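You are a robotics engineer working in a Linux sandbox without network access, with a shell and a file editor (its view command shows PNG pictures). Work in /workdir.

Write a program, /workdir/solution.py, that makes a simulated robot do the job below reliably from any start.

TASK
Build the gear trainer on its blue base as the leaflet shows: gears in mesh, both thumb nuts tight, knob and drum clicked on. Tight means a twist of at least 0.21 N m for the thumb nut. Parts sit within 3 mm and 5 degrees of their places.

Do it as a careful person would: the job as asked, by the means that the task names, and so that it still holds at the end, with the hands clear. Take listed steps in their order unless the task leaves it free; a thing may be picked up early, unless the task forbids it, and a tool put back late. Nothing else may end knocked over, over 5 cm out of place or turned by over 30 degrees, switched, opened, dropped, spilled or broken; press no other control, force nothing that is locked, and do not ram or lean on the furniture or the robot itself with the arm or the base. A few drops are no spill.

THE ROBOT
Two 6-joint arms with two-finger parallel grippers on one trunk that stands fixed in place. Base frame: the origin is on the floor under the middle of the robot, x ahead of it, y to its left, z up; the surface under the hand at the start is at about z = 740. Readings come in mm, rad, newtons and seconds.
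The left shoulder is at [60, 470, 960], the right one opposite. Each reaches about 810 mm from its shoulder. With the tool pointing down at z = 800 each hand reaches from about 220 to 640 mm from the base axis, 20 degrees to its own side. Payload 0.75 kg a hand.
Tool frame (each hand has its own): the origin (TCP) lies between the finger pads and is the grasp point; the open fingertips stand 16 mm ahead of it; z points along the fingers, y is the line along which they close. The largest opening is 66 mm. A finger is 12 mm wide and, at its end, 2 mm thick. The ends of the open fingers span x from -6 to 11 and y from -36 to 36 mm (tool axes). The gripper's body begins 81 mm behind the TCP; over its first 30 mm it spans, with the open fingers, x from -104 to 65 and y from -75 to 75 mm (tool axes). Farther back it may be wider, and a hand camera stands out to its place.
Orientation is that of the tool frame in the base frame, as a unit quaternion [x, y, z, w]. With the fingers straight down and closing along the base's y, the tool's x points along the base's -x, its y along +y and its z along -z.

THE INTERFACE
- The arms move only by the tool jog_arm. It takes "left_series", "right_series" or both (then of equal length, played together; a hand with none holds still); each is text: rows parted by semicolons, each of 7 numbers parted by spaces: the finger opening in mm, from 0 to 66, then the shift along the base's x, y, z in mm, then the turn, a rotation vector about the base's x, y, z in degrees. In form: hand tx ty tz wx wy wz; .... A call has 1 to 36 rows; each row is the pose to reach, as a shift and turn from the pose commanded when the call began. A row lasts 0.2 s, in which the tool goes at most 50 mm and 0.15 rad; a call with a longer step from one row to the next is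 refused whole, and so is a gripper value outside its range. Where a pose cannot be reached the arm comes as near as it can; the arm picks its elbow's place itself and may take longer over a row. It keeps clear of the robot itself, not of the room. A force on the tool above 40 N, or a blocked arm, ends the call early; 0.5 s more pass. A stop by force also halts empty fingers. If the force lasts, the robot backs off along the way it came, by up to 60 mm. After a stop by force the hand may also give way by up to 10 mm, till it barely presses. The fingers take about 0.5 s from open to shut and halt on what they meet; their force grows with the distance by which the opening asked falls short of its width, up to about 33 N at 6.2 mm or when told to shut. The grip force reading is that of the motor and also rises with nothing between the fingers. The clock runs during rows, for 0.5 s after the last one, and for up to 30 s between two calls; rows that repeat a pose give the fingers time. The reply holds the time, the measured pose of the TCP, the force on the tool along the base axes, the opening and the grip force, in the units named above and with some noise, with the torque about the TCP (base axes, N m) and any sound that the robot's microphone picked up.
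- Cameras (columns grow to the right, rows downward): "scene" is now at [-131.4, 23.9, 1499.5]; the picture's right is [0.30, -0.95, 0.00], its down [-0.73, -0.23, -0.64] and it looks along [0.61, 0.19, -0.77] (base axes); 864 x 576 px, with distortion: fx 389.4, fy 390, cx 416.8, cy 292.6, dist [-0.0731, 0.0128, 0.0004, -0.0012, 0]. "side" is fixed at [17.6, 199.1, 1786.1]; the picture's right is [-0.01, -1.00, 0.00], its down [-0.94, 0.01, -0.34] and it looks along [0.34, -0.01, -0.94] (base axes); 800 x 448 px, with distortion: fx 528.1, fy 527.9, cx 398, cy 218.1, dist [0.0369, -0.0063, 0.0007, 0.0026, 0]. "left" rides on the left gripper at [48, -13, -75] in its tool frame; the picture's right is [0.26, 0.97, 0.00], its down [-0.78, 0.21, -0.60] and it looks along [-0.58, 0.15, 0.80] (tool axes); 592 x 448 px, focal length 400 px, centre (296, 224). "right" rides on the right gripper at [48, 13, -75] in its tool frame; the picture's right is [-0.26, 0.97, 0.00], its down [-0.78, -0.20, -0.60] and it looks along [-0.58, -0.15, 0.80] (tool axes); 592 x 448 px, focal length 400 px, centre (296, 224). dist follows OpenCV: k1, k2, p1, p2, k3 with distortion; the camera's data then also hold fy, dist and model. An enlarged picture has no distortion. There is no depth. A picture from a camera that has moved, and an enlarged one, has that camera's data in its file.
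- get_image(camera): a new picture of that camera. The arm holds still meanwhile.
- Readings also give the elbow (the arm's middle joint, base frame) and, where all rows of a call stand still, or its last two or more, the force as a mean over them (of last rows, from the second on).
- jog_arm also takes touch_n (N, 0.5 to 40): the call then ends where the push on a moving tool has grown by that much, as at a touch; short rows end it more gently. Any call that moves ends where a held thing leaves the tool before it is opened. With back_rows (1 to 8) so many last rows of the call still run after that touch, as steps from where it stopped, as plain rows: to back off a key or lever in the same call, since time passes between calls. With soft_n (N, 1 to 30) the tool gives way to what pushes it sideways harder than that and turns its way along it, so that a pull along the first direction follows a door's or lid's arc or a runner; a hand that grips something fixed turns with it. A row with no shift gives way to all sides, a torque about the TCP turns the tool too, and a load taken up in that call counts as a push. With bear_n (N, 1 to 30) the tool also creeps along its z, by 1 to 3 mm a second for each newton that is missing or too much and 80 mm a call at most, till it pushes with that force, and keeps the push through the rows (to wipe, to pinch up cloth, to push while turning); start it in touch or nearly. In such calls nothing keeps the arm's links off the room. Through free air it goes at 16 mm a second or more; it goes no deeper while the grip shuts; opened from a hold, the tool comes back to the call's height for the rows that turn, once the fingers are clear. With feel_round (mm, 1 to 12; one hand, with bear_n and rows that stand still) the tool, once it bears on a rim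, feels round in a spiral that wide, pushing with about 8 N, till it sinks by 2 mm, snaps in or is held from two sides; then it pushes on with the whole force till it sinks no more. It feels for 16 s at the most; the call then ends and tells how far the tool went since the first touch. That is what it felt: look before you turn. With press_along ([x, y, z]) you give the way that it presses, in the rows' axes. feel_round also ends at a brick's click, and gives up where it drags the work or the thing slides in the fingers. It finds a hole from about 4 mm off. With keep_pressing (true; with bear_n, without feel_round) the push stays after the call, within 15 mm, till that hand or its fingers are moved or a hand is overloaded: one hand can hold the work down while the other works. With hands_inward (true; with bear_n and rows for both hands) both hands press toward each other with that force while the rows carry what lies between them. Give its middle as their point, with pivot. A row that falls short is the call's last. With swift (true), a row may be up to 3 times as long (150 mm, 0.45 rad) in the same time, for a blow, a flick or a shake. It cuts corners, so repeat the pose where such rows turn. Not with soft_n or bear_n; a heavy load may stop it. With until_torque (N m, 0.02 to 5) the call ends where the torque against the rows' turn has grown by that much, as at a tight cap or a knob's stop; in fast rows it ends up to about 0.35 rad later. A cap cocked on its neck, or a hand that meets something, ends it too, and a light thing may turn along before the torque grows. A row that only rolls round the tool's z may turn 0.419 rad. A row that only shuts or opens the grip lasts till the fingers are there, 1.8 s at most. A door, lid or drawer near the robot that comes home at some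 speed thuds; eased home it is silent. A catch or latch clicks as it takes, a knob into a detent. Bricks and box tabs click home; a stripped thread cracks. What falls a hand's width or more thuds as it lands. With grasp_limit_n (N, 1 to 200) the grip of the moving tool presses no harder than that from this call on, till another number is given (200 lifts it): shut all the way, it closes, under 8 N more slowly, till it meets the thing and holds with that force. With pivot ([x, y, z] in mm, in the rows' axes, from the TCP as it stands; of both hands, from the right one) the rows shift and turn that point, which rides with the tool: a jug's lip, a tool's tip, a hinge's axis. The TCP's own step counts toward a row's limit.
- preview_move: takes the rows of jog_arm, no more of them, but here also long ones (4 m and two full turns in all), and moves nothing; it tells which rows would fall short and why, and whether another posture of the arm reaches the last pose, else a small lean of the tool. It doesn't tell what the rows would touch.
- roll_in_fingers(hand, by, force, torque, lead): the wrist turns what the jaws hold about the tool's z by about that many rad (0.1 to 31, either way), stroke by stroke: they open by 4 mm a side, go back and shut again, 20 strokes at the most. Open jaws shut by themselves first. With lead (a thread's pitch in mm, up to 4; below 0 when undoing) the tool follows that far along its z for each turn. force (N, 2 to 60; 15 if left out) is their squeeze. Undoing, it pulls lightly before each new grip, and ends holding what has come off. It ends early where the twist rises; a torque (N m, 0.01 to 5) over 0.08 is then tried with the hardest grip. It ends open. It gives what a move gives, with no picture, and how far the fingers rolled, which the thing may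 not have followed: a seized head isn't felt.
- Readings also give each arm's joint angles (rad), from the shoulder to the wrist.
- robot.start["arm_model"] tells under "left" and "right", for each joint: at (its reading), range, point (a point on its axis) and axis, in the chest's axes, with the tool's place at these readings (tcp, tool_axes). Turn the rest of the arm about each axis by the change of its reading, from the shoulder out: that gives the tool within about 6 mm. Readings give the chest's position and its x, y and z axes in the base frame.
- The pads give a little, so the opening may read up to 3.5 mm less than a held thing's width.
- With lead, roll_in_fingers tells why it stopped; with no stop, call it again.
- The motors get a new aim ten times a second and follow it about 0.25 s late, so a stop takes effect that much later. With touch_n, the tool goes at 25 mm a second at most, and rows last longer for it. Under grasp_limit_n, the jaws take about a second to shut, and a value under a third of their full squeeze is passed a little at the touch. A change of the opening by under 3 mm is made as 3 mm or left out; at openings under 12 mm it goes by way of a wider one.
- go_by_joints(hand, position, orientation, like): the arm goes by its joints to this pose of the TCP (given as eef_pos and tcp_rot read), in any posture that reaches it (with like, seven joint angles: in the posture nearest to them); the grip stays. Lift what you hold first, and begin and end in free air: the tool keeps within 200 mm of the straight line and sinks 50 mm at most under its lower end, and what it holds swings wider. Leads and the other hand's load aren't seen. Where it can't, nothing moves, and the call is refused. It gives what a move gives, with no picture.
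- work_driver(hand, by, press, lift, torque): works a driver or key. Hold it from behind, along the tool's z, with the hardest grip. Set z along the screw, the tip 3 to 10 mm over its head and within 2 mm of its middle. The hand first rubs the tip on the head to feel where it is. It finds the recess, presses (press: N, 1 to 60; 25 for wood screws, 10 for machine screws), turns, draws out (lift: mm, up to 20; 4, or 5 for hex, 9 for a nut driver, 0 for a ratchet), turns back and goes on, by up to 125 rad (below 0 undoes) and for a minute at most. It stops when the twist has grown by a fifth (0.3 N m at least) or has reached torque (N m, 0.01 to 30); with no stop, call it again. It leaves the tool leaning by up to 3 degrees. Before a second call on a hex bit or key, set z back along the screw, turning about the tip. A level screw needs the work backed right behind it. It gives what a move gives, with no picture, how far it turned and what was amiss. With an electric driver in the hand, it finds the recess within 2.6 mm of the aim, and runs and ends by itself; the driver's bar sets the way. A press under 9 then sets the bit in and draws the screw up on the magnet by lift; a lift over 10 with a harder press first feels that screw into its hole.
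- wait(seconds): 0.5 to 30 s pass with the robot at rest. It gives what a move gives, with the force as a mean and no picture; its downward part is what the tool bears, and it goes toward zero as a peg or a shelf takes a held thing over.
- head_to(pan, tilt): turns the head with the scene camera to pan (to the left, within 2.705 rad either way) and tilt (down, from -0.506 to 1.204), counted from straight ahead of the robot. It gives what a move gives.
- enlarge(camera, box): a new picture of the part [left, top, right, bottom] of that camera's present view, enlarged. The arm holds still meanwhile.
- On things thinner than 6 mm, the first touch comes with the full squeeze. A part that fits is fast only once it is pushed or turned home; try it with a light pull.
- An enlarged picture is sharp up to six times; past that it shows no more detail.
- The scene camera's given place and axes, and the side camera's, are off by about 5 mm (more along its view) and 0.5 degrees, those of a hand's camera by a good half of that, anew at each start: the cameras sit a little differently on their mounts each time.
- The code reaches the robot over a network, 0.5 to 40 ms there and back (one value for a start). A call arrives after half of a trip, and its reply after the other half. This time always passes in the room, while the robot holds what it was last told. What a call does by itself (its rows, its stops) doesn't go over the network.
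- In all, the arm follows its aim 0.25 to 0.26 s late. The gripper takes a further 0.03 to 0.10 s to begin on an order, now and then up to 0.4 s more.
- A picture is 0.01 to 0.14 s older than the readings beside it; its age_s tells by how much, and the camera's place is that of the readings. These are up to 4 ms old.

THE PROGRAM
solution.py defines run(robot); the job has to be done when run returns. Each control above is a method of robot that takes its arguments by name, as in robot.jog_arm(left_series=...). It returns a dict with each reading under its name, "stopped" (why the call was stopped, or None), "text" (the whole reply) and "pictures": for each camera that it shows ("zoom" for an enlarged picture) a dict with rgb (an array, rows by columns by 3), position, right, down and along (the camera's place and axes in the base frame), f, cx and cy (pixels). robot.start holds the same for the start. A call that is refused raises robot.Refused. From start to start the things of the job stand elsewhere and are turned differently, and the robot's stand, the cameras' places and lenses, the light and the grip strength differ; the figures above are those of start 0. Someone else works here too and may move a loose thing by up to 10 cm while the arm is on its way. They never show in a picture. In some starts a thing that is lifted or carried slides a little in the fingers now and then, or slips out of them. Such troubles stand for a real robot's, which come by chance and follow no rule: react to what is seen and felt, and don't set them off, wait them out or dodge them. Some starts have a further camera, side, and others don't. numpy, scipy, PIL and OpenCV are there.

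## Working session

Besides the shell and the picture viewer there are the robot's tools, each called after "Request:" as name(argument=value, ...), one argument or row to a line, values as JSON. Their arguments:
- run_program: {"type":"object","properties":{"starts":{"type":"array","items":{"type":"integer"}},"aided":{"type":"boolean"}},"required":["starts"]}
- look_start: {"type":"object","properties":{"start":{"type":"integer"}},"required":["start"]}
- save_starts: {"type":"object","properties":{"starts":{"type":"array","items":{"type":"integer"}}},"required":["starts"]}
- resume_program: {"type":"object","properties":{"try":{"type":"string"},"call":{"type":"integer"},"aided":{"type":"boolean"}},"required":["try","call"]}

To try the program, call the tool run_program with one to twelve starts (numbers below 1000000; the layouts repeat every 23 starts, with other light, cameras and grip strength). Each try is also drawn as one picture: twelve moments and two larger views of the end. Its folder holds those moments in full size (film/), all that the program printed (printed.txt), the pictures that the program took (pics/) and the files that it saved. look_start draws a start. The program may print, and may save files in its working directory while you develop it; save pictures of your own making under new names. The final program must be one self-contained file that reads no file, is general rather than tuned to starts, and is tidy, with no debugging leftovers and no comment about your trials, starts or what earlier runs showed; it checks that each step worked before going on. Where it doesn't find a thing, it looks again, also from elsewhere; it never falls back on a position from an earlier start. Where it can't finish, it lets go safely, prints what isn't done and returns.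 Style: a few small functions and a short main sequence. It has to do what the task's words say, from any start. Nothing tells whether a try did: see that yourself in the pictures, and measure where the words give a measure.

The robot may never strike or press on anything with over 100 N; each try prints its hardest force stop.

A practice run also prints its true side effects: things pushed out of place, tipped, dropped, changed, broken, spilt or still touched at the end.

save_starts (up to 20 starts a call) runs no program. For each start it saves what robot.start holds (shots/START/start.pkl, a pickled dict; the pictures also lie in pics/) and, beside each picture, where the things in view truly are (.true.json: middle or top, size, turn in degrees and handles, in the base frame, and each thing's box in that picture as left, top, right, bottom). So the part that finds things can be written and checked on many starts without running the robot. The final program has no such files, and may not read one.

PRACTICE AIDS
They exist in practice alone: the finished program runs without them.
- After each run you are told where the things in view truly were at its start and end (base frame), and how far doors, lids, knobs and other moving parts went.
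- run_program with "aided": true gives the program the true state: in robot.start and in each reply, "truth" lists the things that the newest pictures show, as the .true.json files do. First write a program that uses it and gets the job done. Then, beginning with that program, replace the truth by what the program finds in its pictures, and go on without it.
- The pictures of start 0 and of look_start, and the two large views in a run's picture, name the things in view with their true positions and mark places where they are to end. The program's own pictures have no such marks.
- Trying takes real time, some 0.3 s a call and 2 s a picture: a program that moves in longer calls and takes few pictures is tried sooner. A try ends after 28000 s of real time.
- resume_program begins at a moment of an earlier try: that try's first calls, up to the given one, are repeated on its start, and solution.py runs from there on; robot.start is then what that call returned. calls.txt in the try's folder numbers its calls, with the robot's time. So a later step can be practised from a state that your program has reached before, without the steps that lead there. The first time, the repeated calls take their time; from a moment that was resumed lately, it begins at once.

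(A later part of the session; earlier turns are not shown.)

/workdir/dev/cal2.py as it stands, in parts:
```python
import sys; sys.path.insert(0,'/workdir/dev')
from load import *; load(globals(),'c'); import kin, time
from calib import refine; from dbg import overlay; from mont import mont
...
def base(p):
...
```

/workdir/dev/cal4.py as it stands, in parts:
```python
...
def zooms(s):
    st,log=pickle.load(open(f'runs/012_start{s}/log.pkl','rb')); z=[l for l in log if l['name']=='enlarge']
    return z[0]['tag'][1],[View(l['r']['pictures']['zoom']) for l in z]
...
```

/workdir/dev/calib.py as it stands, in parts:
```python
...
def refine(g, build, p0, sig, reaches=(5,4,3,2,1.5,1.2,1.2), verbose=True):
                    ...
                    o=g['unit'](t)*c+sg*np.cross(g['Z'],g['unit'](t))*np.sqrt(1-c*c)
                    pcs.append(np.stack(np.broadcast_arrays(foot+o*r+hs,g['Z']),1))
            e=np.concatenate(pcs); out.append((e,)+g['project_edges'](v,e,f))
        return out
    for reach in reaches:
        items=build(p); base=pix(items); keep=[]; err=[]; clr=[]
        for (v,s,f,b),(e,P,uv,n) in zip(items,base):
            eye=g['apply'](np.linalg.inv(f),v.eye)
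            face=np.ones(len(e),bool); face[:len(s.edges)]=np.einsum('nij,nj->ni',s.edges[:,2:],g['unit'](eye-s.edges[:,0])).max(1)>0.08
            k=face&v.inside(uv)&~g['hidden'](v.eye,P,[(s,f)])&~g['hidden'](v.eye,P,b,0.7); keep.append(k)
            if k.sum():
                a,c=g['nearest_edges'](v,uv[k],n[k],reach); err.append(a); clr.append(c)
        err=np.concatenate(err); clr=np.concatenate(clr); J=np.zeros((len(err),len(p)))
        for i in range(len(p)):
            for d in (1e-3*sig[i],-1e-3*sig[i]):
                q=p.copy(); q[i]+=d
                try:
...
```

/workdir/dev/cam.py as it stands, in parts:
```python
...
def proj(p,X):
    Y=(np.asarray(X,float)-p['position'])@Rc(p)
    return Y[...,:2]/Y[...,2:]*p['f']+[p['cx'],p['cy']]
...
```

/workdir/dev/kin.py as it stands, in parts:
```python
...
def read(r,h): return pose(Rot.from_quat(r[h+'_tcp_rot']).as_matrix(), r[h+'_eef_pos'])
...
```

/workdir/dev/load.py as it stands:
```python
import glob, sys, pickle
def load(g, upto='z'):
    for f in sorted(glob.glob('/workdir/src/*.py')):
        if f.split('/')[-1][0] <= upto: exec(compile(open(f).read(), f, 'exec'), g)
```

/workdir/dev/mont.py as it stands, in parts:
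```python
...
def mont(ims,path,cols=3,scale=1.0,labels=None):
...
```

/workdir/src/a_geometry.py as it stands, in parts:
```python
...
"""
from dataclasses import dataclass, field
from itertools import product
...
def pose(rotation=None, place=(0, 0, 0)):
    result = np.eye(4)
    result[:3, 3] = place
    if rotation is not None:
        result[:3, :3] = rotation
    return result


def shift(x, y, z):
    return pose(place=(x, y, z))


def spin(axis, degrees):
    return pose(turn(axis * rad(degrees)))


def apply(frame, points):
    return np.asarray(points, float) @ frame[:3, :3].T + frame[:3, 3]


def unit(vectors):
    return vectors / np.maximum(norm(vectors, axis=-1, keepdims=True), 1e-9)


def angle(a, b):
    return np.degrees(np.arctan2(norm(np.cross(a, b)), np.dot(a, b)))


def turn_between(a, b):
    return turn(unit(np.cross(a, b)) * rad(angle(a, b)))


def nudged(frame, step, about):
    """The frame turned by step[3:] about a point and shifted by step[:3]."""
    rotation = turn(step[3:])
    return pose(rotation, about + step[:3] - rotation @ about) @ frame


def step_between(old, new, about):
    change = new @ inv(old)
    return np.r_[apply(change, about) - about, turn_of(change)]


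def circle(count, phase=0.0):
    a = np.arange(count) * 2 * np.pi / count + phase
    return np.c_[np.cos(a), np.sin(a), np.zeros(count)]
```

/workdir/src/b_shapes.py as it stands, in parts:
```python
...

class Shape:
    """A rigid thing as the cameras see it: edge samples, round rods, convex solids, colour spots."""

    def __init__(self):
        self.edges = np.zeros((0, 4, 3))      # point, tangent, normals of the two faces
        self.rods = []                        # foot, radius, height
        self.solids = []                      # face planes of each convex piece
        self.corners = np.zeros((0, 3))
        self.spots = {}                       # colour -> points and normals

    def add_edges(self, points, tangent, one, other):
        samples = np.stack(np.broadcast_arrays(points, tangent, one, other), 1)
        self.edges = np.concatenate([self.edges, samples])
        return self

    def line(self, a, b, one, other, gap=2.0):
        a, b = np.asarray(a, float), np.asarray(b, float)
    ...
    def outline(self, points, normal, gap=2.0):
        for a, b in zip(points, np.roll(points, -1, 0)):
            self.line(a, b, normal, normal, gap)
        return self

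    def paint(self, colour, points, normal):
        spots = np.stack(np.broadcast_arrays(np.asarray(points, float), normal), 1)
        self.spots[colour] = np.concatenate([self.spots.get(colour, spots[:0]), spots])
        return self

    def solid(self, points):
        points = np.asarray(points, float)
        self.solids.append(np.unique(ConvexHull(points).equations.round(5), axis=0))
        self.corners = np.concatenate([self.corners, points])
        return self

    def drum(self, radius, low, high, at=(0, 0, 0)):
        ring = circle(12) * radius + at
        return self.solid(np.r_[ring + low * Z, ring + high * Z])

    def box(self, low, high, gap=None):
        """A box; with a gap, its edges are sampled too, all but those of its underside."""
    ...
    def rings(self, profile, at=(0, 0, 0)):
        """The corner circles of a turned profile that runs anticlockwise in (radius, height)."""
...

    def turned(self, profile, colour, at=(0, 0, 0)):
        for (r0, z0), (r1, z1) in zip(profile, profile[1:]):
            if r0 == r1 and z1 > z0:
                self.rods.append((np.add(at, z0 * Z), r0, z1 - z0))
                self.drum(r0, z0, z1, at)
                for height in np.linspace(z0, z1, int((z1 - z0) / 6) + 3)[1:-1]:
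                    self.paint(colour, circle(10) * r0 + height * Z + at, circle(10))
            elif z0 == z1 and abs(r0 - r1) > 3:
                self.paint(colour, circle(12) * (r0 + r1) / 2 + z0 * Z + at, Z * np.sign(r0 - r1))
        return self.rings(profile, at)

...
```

View /tmp/a.png

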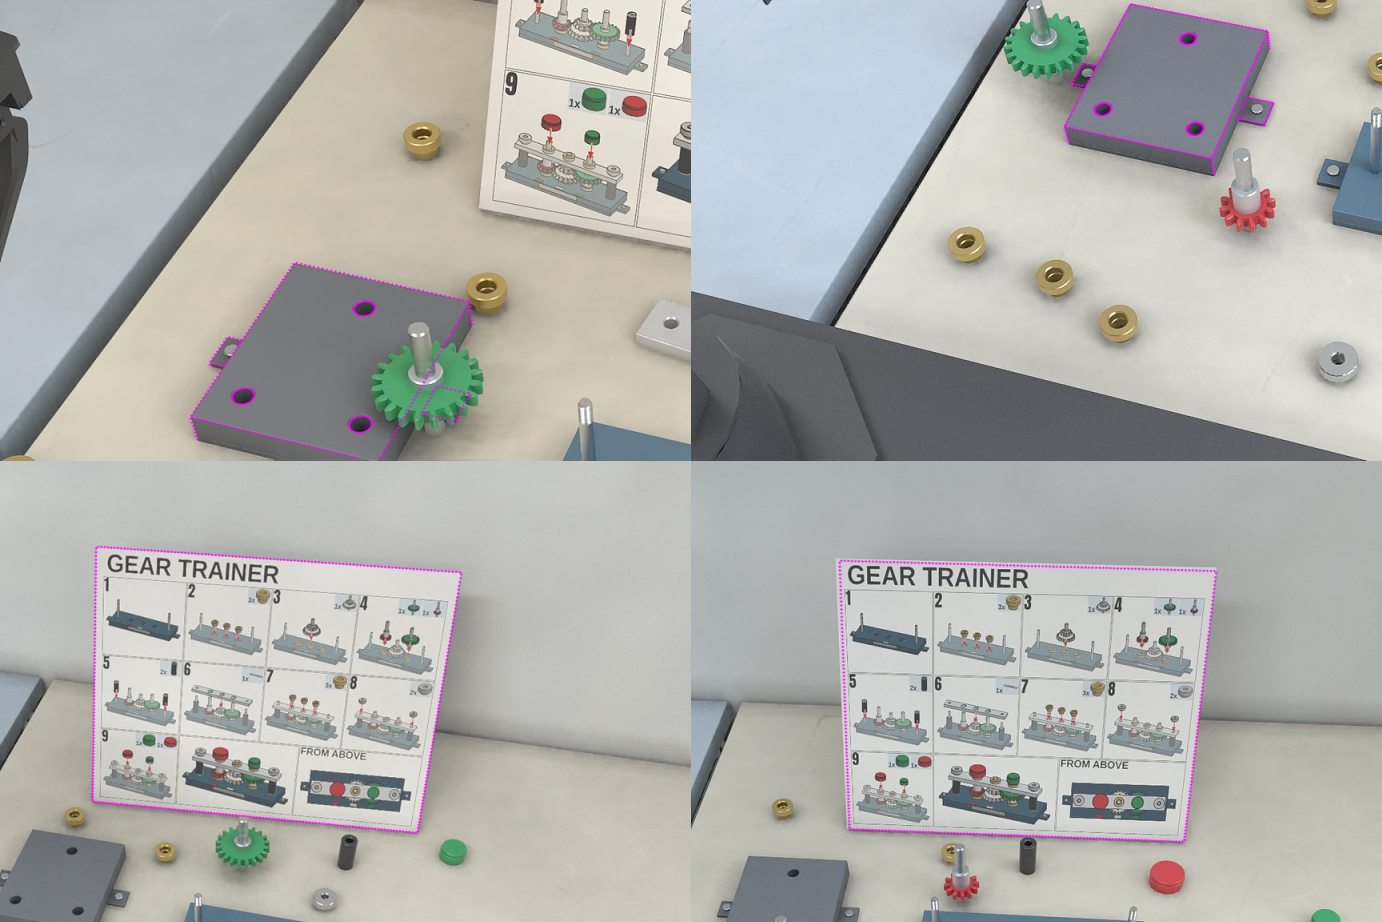

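```bash
cd /workdir
python - <<'E'
import sys; sys.path.insert(0,'dev')
from cal4 import *
ims=[]
for s,k in ((0,3),(2,2),(8,5),(4,6),(7,2),(10,5)):
    P,V=zooms(s); v=V[k]; rgb=cv2.GaussianBlur(v.rgb,(0,0),1.2)+2
    t=np.median(rgb[rgb.sum(2)>np.median(rgb.sum(2))],0); print(t)
    n=np.log(rgb/t); r,g,b=n.transpose(2,0,1)
    ims+=[v.rgb.astype(np.uint8),(np.clip((b-r)*2+.5,0,1)*255).astype(np.uint8),(np.clip(np.exp(n.mean(2))/1.3,0,1)*255).astype(np.uint8)]
mont(ims,'/tmp/a.png',6,.38)
E
```

```text
[190.24 181.41 172.44]
[170.01 173.52 163.13]
[159.46 149.85 139.16]
[188.77 181.51 173.29]
[202.85 203.9  191.31]
[192.94 183.05 157.45]
```

View /tmp/a.png

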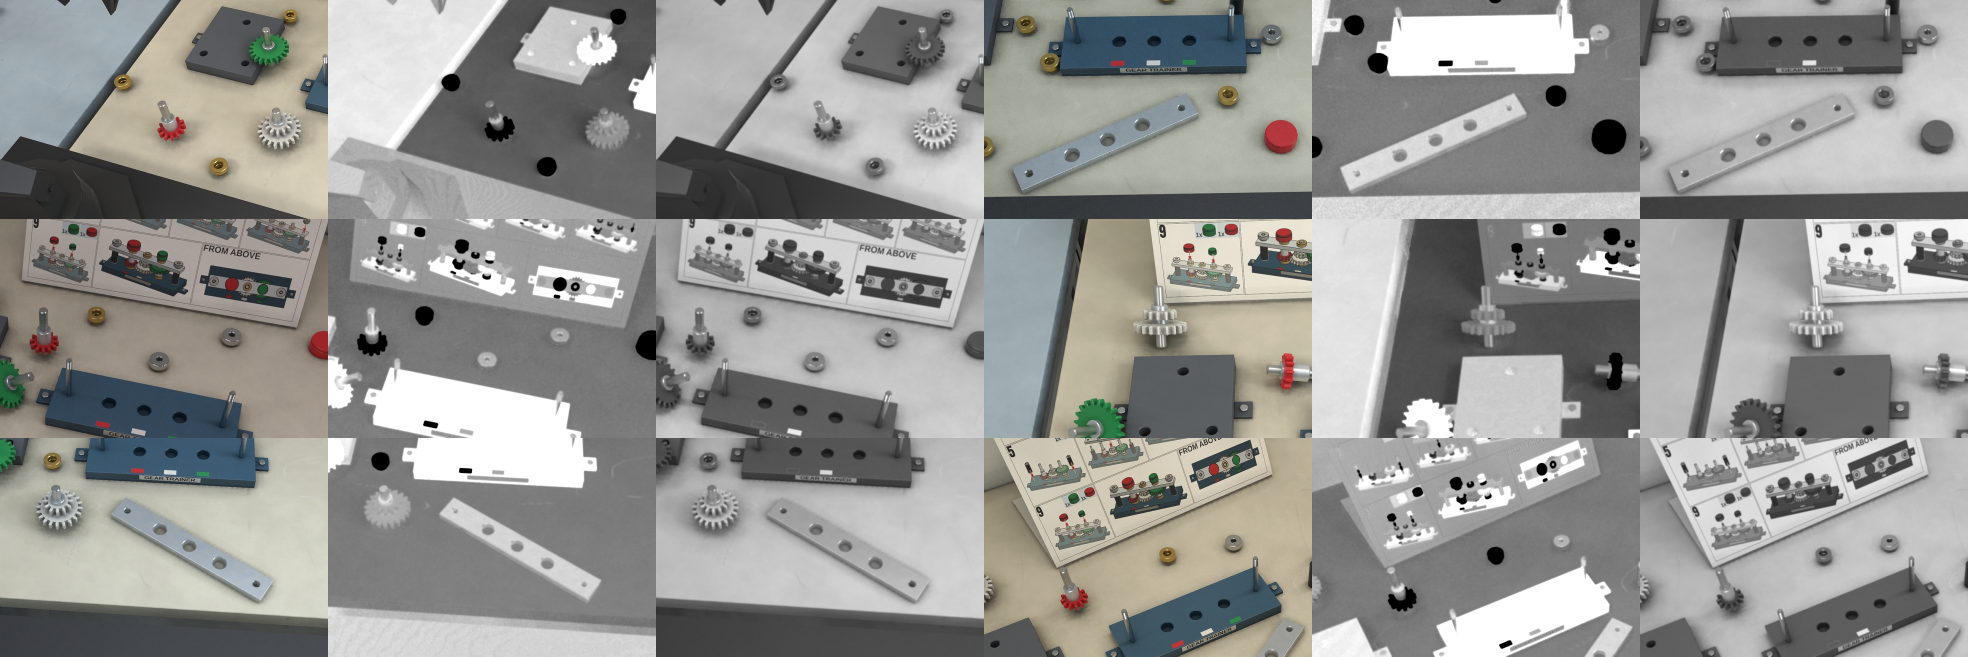

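```bash
cd /workdir; mkdir -p old && cp -r src old/src_v0 && sed -i "s#/workdir/src/\*.py#/workdir/old/src_v0/*.py#" dev/load.py && cp dev/load.py dev/load0.py && sed -i 's/from load import/from load0 import/' dev/cal2.py && sed -i "s#/workdir/old/src_v0/\*.py#/workdir/src/*.py#" dev/load.py
python - <<'E'
import re
s=open('/workdir/src/b_shapes.py').read()
s=s.replace('''class Shape:
    """A rigid thing as the cameras see it: edge samples, round rods, convex solids, colour spots."""

    def __init__(self):
''','''class Shape:
    """A kind of rigid thing as the cameras see it: edges, round rods, convex solids and colour spots."""

    def __init__(self, name, colour=None, count=1, tilts=(0,), period=0, holds=()):
        self.name, self.colour, self.count = name, colour, count
        self.tilts = tilts                    # in which it can lie, in degrees from upright
        self.period = period                  # the turn after which it looks the same; 0 if it is round
        self.holds = holds                    # where to pinch it: y, z, bite of the fingertips, width
''')
s=s.replace('''        self.spots = {}                       # colour -> points and normals
''','''        self.spots = np.zeros((0, 2, 3))      # points that have its colour, and their normals

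    @property
    def heart(self):
        return (self.spots[:, 0] if len(self.spots) else self.corners).mean(0)
''')
s=s.replace('''    def paint(self, colour, points, normal):
        spots = np.stack(np.broadcast_arrays(np.asarray(points, float), normal), 1)
        self.spots[colour] = np.concatenate([self.spots.get(colour, spots[:0]), spots])
        return self
''','''    def paint(self, points, normal):
        self.spots = np.concatenate([self.spots, np.stack(np.broadcast_arrays(points, normal), 1)])
        return self
''')
i=s.index('    def turned(')
s=s[:i]+'''    def turned(self, profile, at=(0, 0, 0), painted=True):
        for (r0, z0), (r1, z1) in zip(profile, profile[1:]):
            if r0 == r1 and z1 > z0:
                self.rods.append((np.add(at, z0 * Z), r0, z1 - z0))
                self.drum(r0, z0, z1, at)
                for height in np.linspace(z0, z1, int((z1 - z0) / 6) + 3)[1:-1] if painted else ():
                    self.paint(circle(10) * r0 + height * Z + at, circle(10))
            elif z0 == z1 and abs(r0 - r1) > 3 and painted:
                self.paint(circle(12) * (r0 + r1) / 2 + z0 * Z + at, Z * np.sign(r0 - r1))
        return self.rings(profile, at)

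    def hole(self, at, radius, side=1):
        return self.rings([(radius + 9, 0), (radius, 0), (radius, -9 * side)][::side], at)

    def gear(self, teeth, low, high):
        pitch = 1.5 * teeth
        tooth = np.array([(-4.1, -2.2), (0, -2.2), (2.3, -0.95), (2.3, 0.95), (0, 2.2), (-4.1, 2.2)]) + (pitch, 0)
        rim = np.concatenate([out * tooth[:, :1] + np.cross(Z, out) * tooth[:, 1:] for out in circle(teeth)])
        for height, normal in ((low, -Z), (high, Z)):
            self.outline(rim + height * Z, normal, 4.0)
            self.paint(circle(teeth) * (pitch - 5) + height * Z, normal)
        self.paint(circle(teeth) * (pitch + 2) + (low + high) / 2 * Z, circle(teeth))
        return self.drum(pitch + 2, low, high)


@dataclass(eq=False)
class Thing:
    shape: Shape
    frame: np.ndarray
    loose: bool = False

    @property
    def heart(self):
        return apply(self.frame, self.shape.heart)

    @property
    def tilt(self):
        return angle(self.frame[:3, 2], Z)


'''
open('/workdir/src/b_shapes.py','w').write(s)
E
cat > src/b_things.py <<'E'
# ---------------------------------------------------------------- the kit

PITCH, STUD = 48.0, 104.0       # from the middle of the base to the outer shafts and to the studs


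def bolted_block(shape, x, y, z):
    shape.box((-x, -y, 0), (x, y, z), 3.0).box((-12, y, 0), (12, y + 22, 3), 3.0)
    return shape.box((-12, -y - 22, 0), (12, -y, 3), 3.0)


def base_shape():
    shape = bolted_block(Shape("base", "blue"), 45, 125, 16)
    for y in (-PITCH, 0, PITCH):
        mark = np.array([(-4.15, -9.15, 0), (4.15, -9.15, 0), (4.15, 9.15, 0), (-4.15, 9.15, 0)])
        shape.hole((0, y, 16), 9.15).outline(mark + (-37.8, y, 16), Z, 1.0)
    for y in (-STUD, STUD):
        shape.turned([(4, 16), (4, 82.4), (3.1, 83.3), (0, 83.3)], (0, y, 0), painted=False)
    return shape.paint(list(product((-22, 22), range(-120, 121, 20), [16])), Z)


def rack_shape():
    shape = bolted_block(Shape("rack"), 70, 60, 20.5)
    for x, y in RACK_HOLES:
        shape.hole((x, y, 20.5), 6.5)
    return shape


def leaflet_shape():
    face = np.array([(0, -211, 1), (0, 211, 1), (152, 211, 262), (152, -211, 262)], float)
    return Shape("leaflet").outline(face, unit(Z - 1.7 * X), 4.0).solid(np.r_[face, face[:2] + 304 * X])


def bridge_shape():
    holds = [(y, 5, 3.5, 36) for y in (0, -24, 24, -76, 76)]
    shape = Shape("bridge", "grey", period=180, holds=holds).box((-18, -120, 0), (18, 120, 10), 3.0)
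    for y, radius in ((-STUD, 4.37), (-PITCH, 9.25), (0, 9.25), (PITCH, 9.25), (STUD, 4.37)):
        shape.hole((0, y, 10), radius)
    return shape.paint(list(product((-13, 13), range(-110, 111, 20), [10])), Z)


def shaft_shape(name, colour, length, tilts, period):
    holds = [(0, min(length - 10, 68), 9, 12)] + [(0, 41, 6, 20)] * (colour == "red")
    profile = [(0, 0), (4.8, 0), (6, 1.2), (6, 16), (10, 16), (10, 50.3), (6, 50.3), (6, length - 1.2),
               (4.8, length), (0, length)]
    return Shape(name, colour, 1, tilts, period, holds).turned(profile, painted=False)


def flanged_shape(name, colour, count, bore, boss, step, flange, height):
    profile = [(bore, 5), (bore, 0), (boss, 0), (boss, step), (flange, step), (flange, height), (bore, height),
               (bore, height - 5)]
    holds = [(0, (step + height) / 2, 3.5, 2 * flange)]
    return Shape(name, colour, count, (0, 90, 180), 0, holds).turned(profile)


def cap_shape(name, colour, radius):
    profile = [(6, 5), (6, 0), (radius, 0), (radius, 17), (0, 17)]
    return Shape(name, colour, 1, (0, 90, 180), 0, [(0, 9, 5, 2 * radius)]).turned(profile)


RACK_HOLES = ((45, 0), (-45, 38), (-45, -38))
BASE, RACK, LEAFLET, BRIDGE = base_shape(), rack_shape(), leaflet_shape(), bridge_shape()
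BUSH = flanged_shape("bush", "brass", 6, 6.17, 8.8, 9, 13, 17)
NUT = flanged_shape("thumb nut", "grey", 2, 4.3, 8.65, 5, 14, 14)
WHITE = shaft_shape("white gear", "grey", 72, (0, 36, 126), 90).gear(20, 19, 29).gear(12, 34, 44)
RED = shaft_shape("red gear", "red", 85, (0, 104, 76), 30).gear(12, 19, 29)
GREEN = shaft_shape("green gear", "green", 85, (0, 52, 124), 18).gear(20, 34, 44)
PILLAR = Shape("pillar", "black", 2, (0, 90), 0, [(0, 35, 7, 20)]).turned(
    [(4.25, 5), (4.25, 0), (10, 0), (10, 43), (4.25, 43), (4.25, 38)])
KNOB, DRUM = cap_shape("knob", "red", 21), cap_shape("drum", "green", 16)
GEARS = (WHITE, RED, GREEN)
PARTS = (BUSH, *GEARS, PILLAR, BRIDGE, NUT, KNOB, DRUM)


E
cat > src/c_vision.py <<'E'
# ---------------------------------------------------------------- seeing

def ramp(values, low, high):
    return np.clip((values - low) / (high - low), 0, 1)


class View:
    """A picture with its camera's pose, and the maps that shapes are matched against."""

    def __init__(self, picture, frame, table_colour=(190, 178, 155)):
        self.rgb, self.frame, self.table_colour = picture["rgb"].astype(np.float32), frame, table_colour
        self.f, self.centre = picture["f"], np.array([picture["cx"], picture["cy"]])
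        self.size = np.array(self.rgb.shape[1::-1])
        self.tone = cv2.GaussianBlur(np.sqrt(self.rgb + 8) * 16, (0, 0), 0.7)
        self.maps = {}

    @property
    def eye(self):
        return self.frame[:3, 3]

    def pixels(self, points):
        seen = (points - self.eye) @ self.frame[:3, :3]
        return seen[..., :2] / np.maximum(seen[..., 2:], 1) * self.f + self.centre

    def at_height(self, pixels, height):
        flat = (np.asarray(pixels, float) - self.centre) / self.f
        rays = np.concatenate([flat, np.ones_like(flat[..., :1])], -1) @ self.frame[:3, :3].T
        return self.eye + rays * (height - self.eye[2]) / np.minimum(rays[..., 2:], -0.01)

    def inside(self, pixels, border=3):
        return ((pixels > border) & (pixels < self.size - 1 - border)).all(-1)

    def scale(self, point):
        """Pixels to the millimetre at a point."""
        return self.f / max((point - self.eye) @ self.frame[:3, 2], 20)

    def directions(self, blur):
        """Edge directions as doubled-angle vectors: of length 1 on an edge, 0 on a plain surface."""
        if blur not in self.maps:
            tone = cv2.GaussianBlur(self.tone, (0, 0), max(blur * 0.6, 0.5))
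            gx, gy = (cv2.Sobel(tone, -1, *order) / 8 for order in ((1, 0), (0, 1)))
            xx, yy, xy = (gx * gx).sum(2), (gy * gy).sum(2), (gx * gy).sum(2)
            doubled = np.dstack([xx - yy, 2 * xy]) / (xx + yy + 9 / max(blur, 1))[..., None]
            self.maps[blur] = cv2.GaussianBlur(doubled, (0, 0), max(blur * 0.6, 0.3))
        return self.maps[blur]

    def colour(self, name):
        """How much each pixel has the named colour, judged against the colour of the table."""
        if name not in self.maps:
            r, g, b = np.log((cv2.GaussianBlur(self.rgb, (0, 0), 1.2) + 6) / np.float32(self.table_colour)).T
            self.maps.update({key: value.T.copy() for key, value in {
                "blue": ramp(b - r, 0.45, 0.65) * ramp(b - g, 0.1, 0.2),
                "brass": ramp(g - b, 0.15, 0.35) * ramp(r - g, -0.1, 0) * ramp(r - g, 0.45, 0.3),
                "red": ramp(r - g, 0.35, 0.6),
                "green": ramp(g - r, 0.25, 0.5) * ramp(g - b, 0, 0.12),
                "black": ramp(np.maximum(r, b), -0.75, -1.05) * ramp(g, -0.75, -1.05),
                "grey": ramp(b - r, 0.03, 0.09) * ramp(b - r, 0.55, 0.4) * ramp(r, -1.1, -0.75),
            }.items()})
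        return self.maps[name]


def camera_frame(picture):
    axes = Rotation.from_matrix(np.c_[picture["right"], picture["down"], picture["along"]])
    return pose(axes.as_matrix(), picture["position"])


def sample(image, pixels):
    pixels = np.asarray(pixels, np.float32)
    grid = pixels.reshape(len(pixels), -1, 2)
    values = cv2.remap(image, grid[..., 0], grid[..., 1], cv2.INTER_LINEAR, borderMode=cv2.BORDER_REPLICATE)
    return values.reshape(pixels.shape[:-1] + image.shape[2:])


def pierce(planes, starts, rays):
    """Where rays enter and leave a convex solid, in ray lengths. They miss it if they leave first."""
    slope = rays @ planes[:, :3].T
    meets = -(planes[:, 3] + starts @ planes[:, :3].T) / np.where(abs(slope) < 1e-9, 1e-9, slope)
    return np.where(slope <= -1e-9, meets, 0).max(-1), np.where(slope > -1e-9, meets, np.inf).min(-1)


def hidden(eye, points, things, margin=0.0):
    """Which of the points the things hide from the eye."""
    result = np.zeros(len(points), bool)
    for thing in things:
        back = inv(thing.frame)
        start = apply(back, eye)
        rays = apply(back, points) - start
        for planes in thing.shape.solids:
            enters, leaves = pierce(planes - (0, 0, 0, margin), start, rays)
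            result |= (enters < leaves) & (enters < 1 - (2.5 + margin) / norm(rays, axis=1))
    return result


def showing(view, thing, samples, blockers):
    """Those of a thing's samples (each begins with a point in the thing's frame) that a view shows."""
    samples = samples[view.inside(view.pixels(apply(thing.frame, samples[:, 0])))]
    points = apply(thing.frame, samples[:, 0])
    return samples[~(hidden(view.eye, points, [thing]) | hidden(view.eye, points, blockers, 0.7))]


def contour(view, thing, blockers):
    """The points and tangents of the edges that a thing shows, in its own frame."""
    shape, eye = thing.shape, apply(inv(thing.frame), view.eye)
    facing = np.einsum("nij,nj->ni", shape.edges[:, 2:], unit(eye - shape.edges[:, 0]))
    pieces = [shape.edges[facing.max(1) > 0.08, :2]]
    for foot, radius, height in shape.rods:
        towards = (eye - foot) * (1, 1, 0)
        cos = radius / max(norm(towards), radius)
        heights = np.arange(0.9, height - 0.5, 1.5)[:, None] * Z
        for sign in (-1, 1) if cos < 0.8 else ():
            out = unit(towards) * cos + sign * np.cross(Z, unit(towards)) * np.sqrt(1 - cos * cos)
            pieces.append(np.stack(np.broadcast_arrays(foot + out * radius + heights, Z), 1))
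    return showing(view, thing, np.concatenate(pieces), blockers)


def colour_pixels(view, thing, blockers):
    """The pixels at which a thing should show its colour."""
    spots, eye = thing.shape.spots, apply(inv(thing.frame), view.eye)
    spots = spots[(spots[:, 1] * unit(eye - spots[:, 0])).sum(1) > 0.25]
    return view.pixels(apply(thing.frame, showing(view, thing, spots, blockers)[:, 0]))


def project_edges(view, edges, frame):
    """Each edge sample's point, its pixel and the edge's normal in the picture."""
    points = apply(frame, edges[:, 0])
    pixels = view.pixels(points)
    along = unit(view.pixels(apply(frame, edges[:, 0] + 0.1 * edges[:, 1])) - pixels)
    return points, pixels, along @ [[0, 1], [-1, 0]]


def nearest_edges(view, pixels, normals, reach):
    """How far along each normal the picture's best edge lies, and how clear that edge is."""
    offsets = np.arange(-int(2 * reach) - 3, int(2 * reach) + 4)
    lines = pixels[:, None] + offsets[:, None] * normals[:, None]
    along = normals[:, None] @ [[0, 1], [-1, 0]]
    one, middle, other = (sample(view.tone, lines + k * along) for k in (-1, 0, 1))
    mean = (one + middle + other) / 3
    slope = norm(mean[:, 2:] - mean[:, :-2], axis=2) / 2
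    aslant = norm(other - one, axis=2)[:, 2:-2] / 2
    before, here, after = slope[:, :-2], slope[:, 1:-1], slope[:, 2:]
    peaks = (here > before) & (here >= after) & (here > 1.5 * aslant)
    clear = peaks * here ** 2 / (here ** 2 + 16)
    places = offsets[2:-2] + np.clip((before - after) / np.minimum(2 * (before + after - 2 * here), -1e-6), -1, 1)
    best = (clear * here ** 0.3 * np.exp(-(places / reach) ** 2 / 2)).argmax(1)
    rows = np.arange(len(pixels))
    return places[rows, best], clear[rows, best]


def spread(sigmas, axes=np.eye(3)):
    """The covariance of a pose that is known to sigmas (mm and degrees) along the given axes."""
    both = np.kron(np.eye(2), axes[:3, :3])
    return both @ np.diag(np.r_[sigmas[:3], rad(sigmas[3:])] ** 2) @ both.T


@dataclass
class Match:
    thing: Thing
    score: float            # 1 if all edges and colours are where the shape has them
    doubt: np.ndarray = None


def slide(view, thing, span, blockers=()):
    """Slides a thing's outline and colour over the picture, by up to span mm, to where they fit best."""
    edges, spots = contour(view, thing, blockers), colour_pixels(view, thing, blockers)
    if len(edges) < 12:
        return Match(thing, -1.0)
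    edges = edges[np.linspace(0, len(edges) - 1, min(len(edges), 160)).astype(int)]
    points, pixels, normals = project_edges(view, edges, thing.frame)
    scale = view.scale(points.mean(0))
    blur = 2 if span * scale < 30 else 3
    line = np.linspace(-span, span, 2 * int(np.ceil(span * scale / blur)) + 1)
    shifts = np.stack(np.meshgrid(line, line), -1).reshape(-1, 2)
    doubled = np.c_[normals[:, 0] ** 2 - normals[:, 1] ** 2, 2 * normals.prod(1)].astype(np.float32)
    scores = np.einsum("nsk,nk->s", sample(view.directions(blur), pixels[:, None] + shifts * scale), doubled)
    scores /= len(edges) + 10
    if len(spots) > 3:
        scores *= 0.3 + 0.7 * sample(view.colour(thing.shape.colour), spots[:, None] + shifts * scale).mean(0)
    frame = shift(*view.frame[:3, :2] @ shifts[scores.argmax()]) @ thing.frame
    return Match(replace(thing, frame=frame), scores.max())


def fit(views, thing, doubt, blockers=(), prior=None, reaches=(5, 3, 2, 1.5, 1.2)):
    """Refines a thing's pose by the edges in the views. doubt is the prior's covariance, about its heart."""
    prior = prior or thing
    about, spring = prior.heart, inv(doubt)
    for k, reach in enumerate(np.repeat(reaches, 2)):
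        if k % 4 == 0:
            shown = [(view, edges) for view in views if len(edges := contour(view, thing, blockers)) > 8]
        if not shown:
            return Match(thing, 0.0, doubt)
        slopes, errors, clears = [], [], []
        for view, edges in shown:
            points, pixels, normals = project_edges(view, edges, thing.frame)
            error, clear = nearest_edges(view, pixels, normals, reach)
            depth = (points - view.eye) @ view.frame[:3, 2:3]
            push = np.c_[normals * view.f, -((pixels - view.centre) * normals).sum(1)] @ view.frame[:3, :3].T / depth
            slopes.append(np.c_[push, np.cross(points - about, push)])
            errors.append(error)
            clears.append(clear)
        slope, error, clear = map(np.concatenate, (slopes, errors, clears))
        step, pull = np.zeros(6), spring @ step_between(thing.frame, prior.frame, about)
        for width in (reach, reach * 0.6, reach * 0.5):
            weighted = slope.T * clear / (1 + ((error - slope @ step) / width) ** 2) ** 2 / (4 * reach)
            step = np.linalg.solve(weighted @ slope + spring, weighted @ error + pull)
        thing = replace(thing, frame=nudged(thing.frame, step, about))
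    score = np.sum(clear * np.exp(-((error - slope @ step) / 1.5) ** 2)) / (len(error) + 10)
    colours = [sample(view.colour(thing.shape.colour), pixels) for view, _ in shown
               if len(pixels := colour_pixels(view, thing, blockers)) > 3]
    if colours:
        score *= ramp(np.concatenate(colours).mean(), 0.1, 0.7)
    return Match(thing, score, inv(weighted @ slope + spring))


def best(matches):
    return max(matches, key=lambda match: match.score)


def phases(thing):
    """A gear in each turn about its shaft that looks different; any other thing as it is."""
    turns = np.arange(0, thing.shape.period, 3) if thing.shape in GEARS else [0]
    return [replace(thing, frame=thing.frame @ spin(Z, degrees)) for degrees in turns]


E
sed -i 's/from dataclasses import dataclass, field/from dataclasses import dataclass, replace/' src/a_geometry.py
```

```text
(no output)
```

```bash
cd /workdir; python - <<'E'
import pickle,numpy as np,cv2,glob
for s in range(12):
    d=pickle.load(open(f'shots/{s}/start.pkl','rb')); out=[]
    if 'side' not in d['pictures']: continue
    for z in (700,740,780,820):
      row=[]
      for c in ('scene','side'):
        p=d['pictures'][c]; xs=np.arange(100,330,1.); P=np.stack(np.broadcast_arrays(xs[:,None],np.arange(-60,61,20.)[None],z),-1).reshape(-1,3)
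        R=np.array([p['right'],p['down'],p['along']]); K=np.array([[p['f'],0,p['cx']],[0,p['fy'],p['cy']],[0,0,1]])
        uv=cv2.projectPoints((P-p['position'])@R.T,np.zeros(3),np.zeros(3),K,np.array(p['dist']))[0].reshape(len(xs),-1,2).astype(np.float32)
        g=np.median(cv2.remap(p['rgb'],uv[...,0],uv[...,1],1).mean(2),1); row.append(xs[np.argmax(np.abs(g-g[10:30].mean())>14)])
      out.append((z,*map(int,row)))
    print(s,out)
E
```

```text
0 [(700, 247, 207), (740, 228, 200), (780, 209, 193), (820, 190, 186)]
1 [(700, 232, 207), (740, 214, 204), (780, 195, 200), (820, 177, 196)]
2 [(700, 250, 199), (740, 230, 190), (780, 210, 187), (820, 191, 180)]
3 [(700, 244, 180), (740, 225, 181), (780, 206, 181), (820, 186, 181)]
4 [(700, 252, 192), (740, 232, 188), (780, 212, 184), (820, 192, 180)]
5 [(700, 251, 243), (740, 232, 238), (780, 212, 234), (820, 193, 229)]
6 [(700, 246, 166), (740, 229, 185), (780, 208, 190), (820, 191, 183)]
7 [(700, 268, 174), (740, 249, 174), (780, 227, 177), (820, 207, 182)]
8 [(700, 254, 100), (740, 234, 141), (780, 214, 100), (820, 194, 154)]
9 [(700, 251, 171), (740, 231, 173), (780, 211, 175), (820, 192, 176)]
10 [(700, 249, 167), (740, 229, 170), (780, 208, 176), (820, 188, 177)]
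11 [(700, 236, 243), (740, 218, 230), (780, 199, 240), (820, 181, 244)]
```

```bash
cd /workdir; cat > src/d_bench.py <<'E'
# ---------------------------------------------------------------- the bench

class Failed(Exception):
    """A step didn't work."""


def top_at(things, points):
    """The height of the highest thing over each of the points, or of the table."""
    heights = np.full(points.shape[:-1], TABLE)
    for thing in things:
        back = inv(thing.frame)
        for planes in thing.shape.solids:
            enters, leaves = pierce(planes, apply(back, points * (1, 1, 0) + 2000 * Z), -back[:3, 2])
            heights = np.where(enters < leaves, np.maximum(heights, 2000 - enters), heights)
    return heights


def lying(shape, tilt, heading, place):
    """A thing at rest on a level surface, with its heart over the given place on that surface."""
    frame = spin(Z, heading) @ spin(X, tilt)
    x, y, _ = apply(frame, shape.heart)
    return Thing(shape, shift(*place - np.array([x, y, apply(frame, shape.corners)[:, 2].min()])) @ frame, True)


def on_ray(view, thing, pixel):
    """The thing shifted level, so that its heart shows at the pixel."""
    return replace(thing, frame=shift(*view.at_height(pixel, thing.heart[2]) - thing.heart) @ thing.frame)


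def settle(view, match, blockers, floor=None):
    """Makes a rough match exact: finds a gear's teeth, then fits the pose near to how it lies."""
    height = match.thing.heart[2] if floor is None else floor
    thing = on_ray(view, replace(match.thing, frame=shift(0, 0, height - match.thing.heart[2]) @ match.thing.frame),
                   view.pixels(match.thing.heart))
    level = thing.tilt < 1 or thing.tilt > 179
    doubt = spread([6, 6, 1, 1, 1, 8] if level else [6, 6, 3, 8, 8, 10])
    if thing.shape in GEARS:
        thing = fit([view], thing, doubt, blockers, reaches=(6, 4)).thing if not level else thing
        thing = best(slide(view, turned, 2.5, blockers) for turned in phases(thing)).thing
    return fit([view], thing, doubt, blockers)


def blobs(view, colour):
    """The middle, long axis and length (pixels) of each patch of a colour."""
    scale = view.scale(view.at_height(view.size / 2, TABLE))
    mask = (view.colour(colour) > 0.5).astype(np.uint8)
    for change, width in ((cv2.MORPH_CLOSE, 2), (cv2.MORPH_OPEN, 13 if colour == "grey" else 5)):
        mask = cv2.morphologyEx(mask, change, cv2.getStructuringElement(cv2.MORPH_ELLIPSE, [int(width * scale) | 1] * 2))
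    for outline in cv2.findContours(mask, cv2.RETR_LIST, cv2.CHAIN_APPROX_NONE)[0]:
        if cv2.contourArea(outline, True) < -60 * scale ** 2:
            middle, sides, degrees = cv2.minAreaRect(outline)
            degrees += 90 * (sides[1] > sides[0])
            yield np.array(middle), np.array([np.cos(rad(degrees)), np.sin(rad(degrees))]), max(sides)


def recognise(view, shape, blob, floor, blockers):
    """How well, and in which pose, a shape that rests at the floor's height explains a patch of colour."""
    pixel, axis, length = blob
    ends = view.at_height([pixel, pixel + axis], floor)
    across = np.degrees(np.arctan2(*(ends[1] - ends[0])[1::-1])) + 90
    size = length / view.scale(ends[0]) / np.ptp(shape.spots[:, 0], axis=0).max()
    found = Match(None, 0.0)
    for tilt in shape.tilts if 0.5 < size < (1.3 if shape is BRIDGE else 2.8) else ():
        headings = (across + np.arange(-6, 7, 2) if shape is BRIDGE else range(0, 360, 15) if tilt % 180
                    else range(0, 18, 6) if shape.period else [0])
        guesses = [on_ray(view, lying(shape, tilt, heading, floor * Z), pixel) for heading in headings]
        rough = sorted((slide(view, guess, 35 if shape is BRIDGE else 12, blockers) for guess in guesses),
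                       key=lambda match: -match.score)
        found = best([found] + [settle(view, match, blockers, guesses[0].heart[2]) for match in rough[:2]])
        if found.score > 0.65:
            break
    return found


class Bench:
    """What is known about the things on the table, in the frame that the scene camera gives."""

    def __init__(self, robot):
        self.robot, self.things = robot, []
        self.correction = np.eye(4)
        self.whole = robot.get_image(camera="scene")["pictures"]["scene"]
        self.table_colour = np.percentile(self.whole["rgb"][200:330, 330:530], 65, axis=(0, 1))
        self.base = self.find_base()
        self.things.append(self.base)
        self.rack = self.find_fixture(RACK, (45, 285), (60, 60, 20), 40)
        self.find_fixture(LEAFLET, (215, 30), (150, 330, 300), 110)

    def zoom(self, middle, half):
        """An enlarged scene picture that holds a box standing on the table."""
        corners = np.array(list(product((-1, 1), (-1, 1), (0, 1)))) * half + (*middle[:2], TABLE)
        view = View(self.whole, self.correction @ camera_frame(self.whole))
        flat = (view.pixels(corners) - view.centre) / view.f
        bend = self.whole.get("dist", [0])[0] * np.minimum((flat ** 2).sum(1, keepdims=True), 1.5)
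        pixels = np.clip(flat * (1 + bend) * view.f + view.centre, 0, view.size).astype(int)
        picture = self.robot.enlarge(camera="scene", box=[*pixels.min(0).tolist(), *pixels.max(0).tolist()])
        picture = picture["pictures"]["zoom"]
        return View(picture, self.correction @ camera_frame(picture), self.table_colour)

    def bare_table(self, view):
        """The colour of the table round the base."""
        points = apply(self.base.frame, [(x, y, 0) for x in range(-120, 121, 15) for y in range(-180, 181, 15)])
        points = points[view.inside(view.pixels(points)) & ~hidden(view.eye, points, self.things, 8)]
        return np.median(sample(view.rgb, view.pixels(points)[None])[0], axis=0) + 6

    def find_base(self):
        """Finds the base, and corrects the scene camera's pose by the base's size and levelness."""
        whole = View(self.whole, camera_frame(self.whole), self.table_colour)
        places = [whole.at_height(pixel, TABLE + 16) for pixel, _, length in blobs(whole, "blue") if length > 50]
        for place in sorted(places, key=lambda place: norm(place - (450, 0, TABLE)))[:4]:
            view = self.zoom(place, (70, 170, 90))
            rough = best(slide(view, lying(BASE, 0, heading, place - 16 * Z), 25) for heading in range(-30, 31, 2))
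            match = fit([view], rough.thing, spread([20, 20, 20, 0.5, 0.5, 5]), reaches=(8, 5, 3, 2, 1.5, 1.2))
            if match.score > 0.4:
                seen = match.thing.frame
                level = pose(turn_between(seen[:3, 2], Z) @ seen[:3, :3], view.at_height(view.pixels(seen[:3, 3]), TABLE))
                self.correction = level @ inv(seen)
                self.base, view.frame = Thing(BASE, level), self.correction @ view.frame
                self.things = [self.base]
                self.table_colour = self.bare_table(view)
                return self.things.pop()
        raise Failed("the blue base isn't to be seen")

    def find_fixture(self, shape, near, half, span):
        place = apply(self.base.frame, (*near, 0))
        view = self.zoom(place + (half[0] - 60) * X, np.add(half, (40, 40, 0)))
        guesses = [Thing(shape, self.base.frame @ shift(*near, 0) @ spin(Z, heading)) for heading in range(-12, 13, 2)]
        rough = best(slide(view, guess, span, [self.base]) for guess in guesses)
        match = settle(view, rough, [self.base], guesses[0].heart[2])
        self.things.append(match.thing)
        return match.thing

    def loose(self, shape=None):
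        return [thing for thing in self.things if thing.loose and shape in (None, thing.shape)]

    def missing(self, shape):
        return shape.count - sum(thing.shape is shape for thing in self.things)

    def survey(self):
        """Finds all loose parts anew in the scene camera's pictures."""
        self.things = [thing for thing in self.things if not thing.loose]
        y = self.base.frame[1, 3]
        self.search([self.zoom((x, y + aside), (140, 165, 70)) for x in (340, 610) for aside in (-310, 0, 310)])

    def search(self, views, blockers=()):
        """Adds the missing parts that the views show."""
        patches = [(view, colour, blob) for view in views for colour in ("brass", "red", "green", "black", "grey")
                   for blob in blobs(view, colour)]
        patches.sort(key=lambda patch: (patch[1] == "grey", abs(patch[2][0] / patch[0].size - 0.5).max()))
        unsure = []
        for view, colour, blob in patches:
            place = view.at_height(blob[0], TABLE + 8)
            if not (215 < place[0] < 780 and -500 < place[1] - self.base.frame[1, 3] < 500):
                continue
            covers = [thing for thing in [*self.things, *blockers] if hidden(view.eye, place[None] - 8 * Z, [thing], 1)[0]]
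            if any(thing.shape.colour == colour or thing.shape is LEAFLET for thing in covers):
                continue
            floors = {TABLE} | {thing.frame[2, 3] + thing.shape.corners[7, 2] for thing in covers if thing.shape in (BASE, RACK)}
            matches = [recognise(view, shape, blob, floor, [*self.things, *blockers]) for floor in floors
                       for shape in PARTS if shape.colour == colour and self.missing(shape)]
            unsure += matches
            self.accept([match for match in matches if match.score > 0.55])
        self.accept([match for match in unsure if match.score > 0.3])

    def accept(self, matches):
        for match in sorted(matches, key=lambda match: -match.score):
            apart = all(norm(match.thing.heart - thing.heart) > 15 for thing in self.things)
            if apart and self.missing(match.thing.shape):
                self.things.append(match.thing)
                match.thing.score = match.score


E
cat > dev/dbg2.py <<'E'
import cv2, numpy as np
def overlay(g, view, things, blockers=(), k=1, gamma=0.75):
    a=(255*(view.rgb/255)**gamma).astype(np.uint8)
    if k!=1: a=cv2.resize(a,None,fx=k,fy=k,interpolation=cv2.INTER_CUBIC)
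    cols=[(255,0,255),(0,255,255),(255,255,0),(255,128,0)]
    for i,t in enumerate(things):
        e=g['contour'](view,t,[b for b in blockers if b.shape is not t.shape or np.abs(b.frame-t.frame)[:3,3].max()>8])
        if len(e):
            for u,v in view.pixels(g['apply'](t.frame,e[:,0])):
                cv2.circle(a,(int(((u+.5)*k-.5)*16),int(((v+.5)*k-.5)*16)),10,cols[i%4],-1,cv2.LINE_AA,4)
    return a
E
cat > dev/offline.py <<'E'
import sys; sys.path.insert(0,'/workdir/dev')
from load import *; load(globals(),sys.argv[1] if len(sys.argv)>1 and sys.argv[1].isalpha() else 'z'); import time, json
from dbg2 import overlay; from mont import mont
np.set_printoptions(linewidth=200,suppress=True,precision=1)
class Replay:
    def __init__(s,n):
        s.start,s.log=pickle.load(open(f'/workdir/runs/012_start{n}/log.pkl','rb')); s.z=[l for l in s.log if l['name']=='enlarge']
    def get_image(s,camera): return [l for l in s.log if l['name']=='get_image'][0]['r']
    def enlarge(s,camera,box): return min(s.z,key=lambda l:np.abs(np.array(l['kw']['box'])-box).sum())['r']
def truth(n):
    th={}
    for c in ('scene','side','left','right'):
        try:
            for t in json.load(open(f'/workdir/shots/{n}/pics/000_{c}.true.json'))['things']: th[(t['name'],tuple(t['centre']))]=t
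        except FileNotFoundError: pass
    return list(th.values())
def centre(t): c=t.shape.corners; return apply(t.frame,(c.min(0)+c.max(0))/2)
if __name__=='__main__':
    for n in [int(a) for a in sys.argv[2:]] or range(12):
        t0=time.time(); b=Bench(Replay(n)); t1=time.time(); b.survey(); t2=time.time(); T=truth(n); out=[]; E=[]
        for t in b.loose():
            c=[u for u in T if t.shape.name in u['name']]; u=min(c,key=lambda u:norm(centre(t)-u['centre'])) if c else dict(centre=centre(t),tilt=0); E.append((t,centre(t)-u['centre'],u['tilt']))
        m=np.median([e[1] for e in E],0)
        print(n,f'{t1-t0:.1f}s {t2-t1:.1f}s found',len(E),'missing',[s.name for s in PARTS if b.missing(s)],'offset',m,'min score',round(min(t.score for t in b.loose()),2))
        for t,e,tl in E:
            if norm(e-m)>4 or abs(t.tilt-tl)>4 or t.score<.5: print('    ',t.shape.name,centre(t),e-m,round(t.tilt),tl,round(t.score,2))
        pickle.dump([(t.shape.name,t.frame,t.loose) for t in b.things],open(f'/tmp/bench{n}.pkl','wb'))
E
python dev/offline.py d
```

```text
0 0.7s 12.9s found 14 missing ['bridge', 'thumb nut'] offset [ 5.5 -2.3  0.5] min score 0.37
     thumb nut [350.9 293.5 747. ] [ 60.4 304.8  -0.5] 0 0 0.37
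1 0.7s 7.1s found 16 missing [] offset [-7.8 -2.   0.5] min score 0.33
     thumb nut [309.4 335.8 747. ] [-221.9  303.8   -0.5] 0 0 0.35
     thumb nut [310.6 157.5 754.1] [-220.6  125.4    6.6] 91 0 0.33
2 0.7s 16.2s found 15 missing ['thumb nut'] offset [12.8 -3.3  0.4] min score 0.31
     red gear [699.7 290.9 780.5] [ 3.9 -1.8 -1.9] 1 0 0.64
     drum [ 458.5 -245.3  748.5] [-4.3  0.   0. ] 0 0 0.56
     knob [ 305.1 -104.2  748.4] [-4.7  3.1  0. ] 0 0 0.55
     pillar [498.4 276.2 750.7] [-20.3 334.4 -11.7] 84 0 0.35
     thumb nut [609.4 180.2 747. ] [133.7 286.5  -0.5] 0 0 0.31
3 0.7s 4.7s found 16 missing [] offset [4.1 2.7 0.5] min score 0.33
     thumb nut [592.4 112.4 747. ] [304.3 -37.3  -0.5] 0 0 0.36
     thumb nut [391.6  61.6 770. ] [103.4 -88.   22.5] 92 0 0.33
4 0.7s 15.7s found 13 missing ['white gear', 'thumb nut'] offset [ 9.9 -4.6  0.5] min score 0.46
     red gear [546.3  -1.8 756.2] [ 0.3 -1.2 -0.3] 101 104 0.46
5 0.7s 7.8s found 15 missing ['bridge'] offset [-4.6 -5.8  0.5] min score 0.34
     thumb nut [ 338.  -107.4  754. ] [-73.4   9.4   6.6] 90 0 0.34
6 0.6s 6.4s found 15 missing ['bridge'] offset [5.3 8.  0.5] min score 0.31
     thumb nut [591.3 109.6 747. ] [ 31.  243.5  -0.5] 0 0 0.34
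     thumb nut [359.3 -14.7 754.1] [-201.   119.3    6.6] 88 0 0.31
7 0.7s 8.5s found 16 missing [] offset [14.1 -8.6  0.2] min score 0.33
     pillar [ 418.1 -415.2  761.5] [-3.9  2.4 -0.8] 0 0 0.72
     drum [ 570.  -328.1  748.4] [-5.1  1.5  0.2] 0 0 0.52
     thumb nut [396.8 155.6 747. ] [-90.3 479.2  -0.2] 0 0 0.34
     thumb nut [513.3 237.  747. ] [ 26.2 560.6  -0.2] 180 0 0.33
8 0.7s 29.3s found 15 missing ['bridge'] offset [12.5 -0.7  0.5] min score 0.31
     drum [ 670.6 -235.7  748.5] [ 1.2 -0.   0. ] 0 0 0.5
     thumb nut [567.6 296.6 747. ] [ 10.1 239.3  -0.5] 0 0 0.48
     thumb nut [669.3 356.7 753.8] [111.8 299.4   6.3] 93 0 0.43
     white gear [ 201.  -424.1  765.5] [-416.4 -767.4   -7. ] 117 36 0.31
9 0.8s 8.9s found 16 missing [] offset [-7.5  6.   0.5] min score 0.42
     thumb nut [597.4 253.9 746.9] [ 22.9 552.9  -0.5] 0 0 0.46
     thumb nut [497.  225.3 753.8] [-77.5 524.3   6.3] 91 0 0.42
10 0.8s 11.9s found 15 missing ['thumb nut'] offset [ 4.8 -1.7  0.5] min score 0.37
     pillar [ 476.9 -474.4  750.2] [  2.1   3.3 -12.3] 89 0 0.52
     bridge [ 286.2 -227.1  745. ] [-24.6  41.6  -0.5] 0 0 0.41
     thumb nut [673.1  45.4 747. ] [105.4 412.1  -0.5] 0 0 0.37
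11 0.9s 33.5s found 16 missing [] offset [-19.9   9.4   0.5] min score 0.45
     bush [369.  194.7 748.5] [-4.2 -1.7  0. ] 0 0 0.64
     red gear [ 298.4 -236.   781.3] [ 4.2 -1.4 -1.2] 0 0 0.61
     bush [291.6 212.1 748.5] [-3.5 -3.3 -0. ] 0 0 0.64
     thumb nut [475.5  50.9 754. ] [-112.6  307.4    6.5] 94 0 0.68
     thumb nut [459.2  49.1 774.1] [-129.   305.7   26.6] 94 0 0.63
     drum [ 630.  -190.2  748.5] [3.9 3.4 0. ] 0 0 0.5
     white gear [630.  140.4 772.4] [-3.2  3.  -0.1] 36 36 0.47
     knob [ 380.6 -436.4  748.5] [7.5 0.2 0. ] 0 0 0.46
     bridge [ 535.1 -390.   745. ] [ 5.  51.5 -0.5] 0 0 0.45
```

```bash
cd /workdir; cat > /tmp/t.py <<'E'
import sys; sys.argv=['x','d']; sys.path.insert(0,'/workdir/dev')
from offline import *
ims=[]
for n,k in ((0,2),(2,2),(8,5),(4,6),(7,1),(11,5)):
    r=Replay(n); b=Bench(r); p=r.z[k]['r']['pictures']['zoom']; v=View(p,b.correction@camera_frame(p),b.table_colour); print(b.table_colour)
    ims+=[v.rgb.astype(np.uint8),(v.colour('grey')*255).astype(np.uint8),(v.colour('black')*255).astype(np.uint8)]
mont(ims,'/tmp/a.png',6,.38)
E
python /tmp/t.py
```

```text
[201.6 192.3 171.1]
[177.8 180.2 169.7]
[160.8 150.8 142. ]
[220.5 212.8 188.2]
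[203.1 203.  190.4]
[214.8 205.8 179. ]
```

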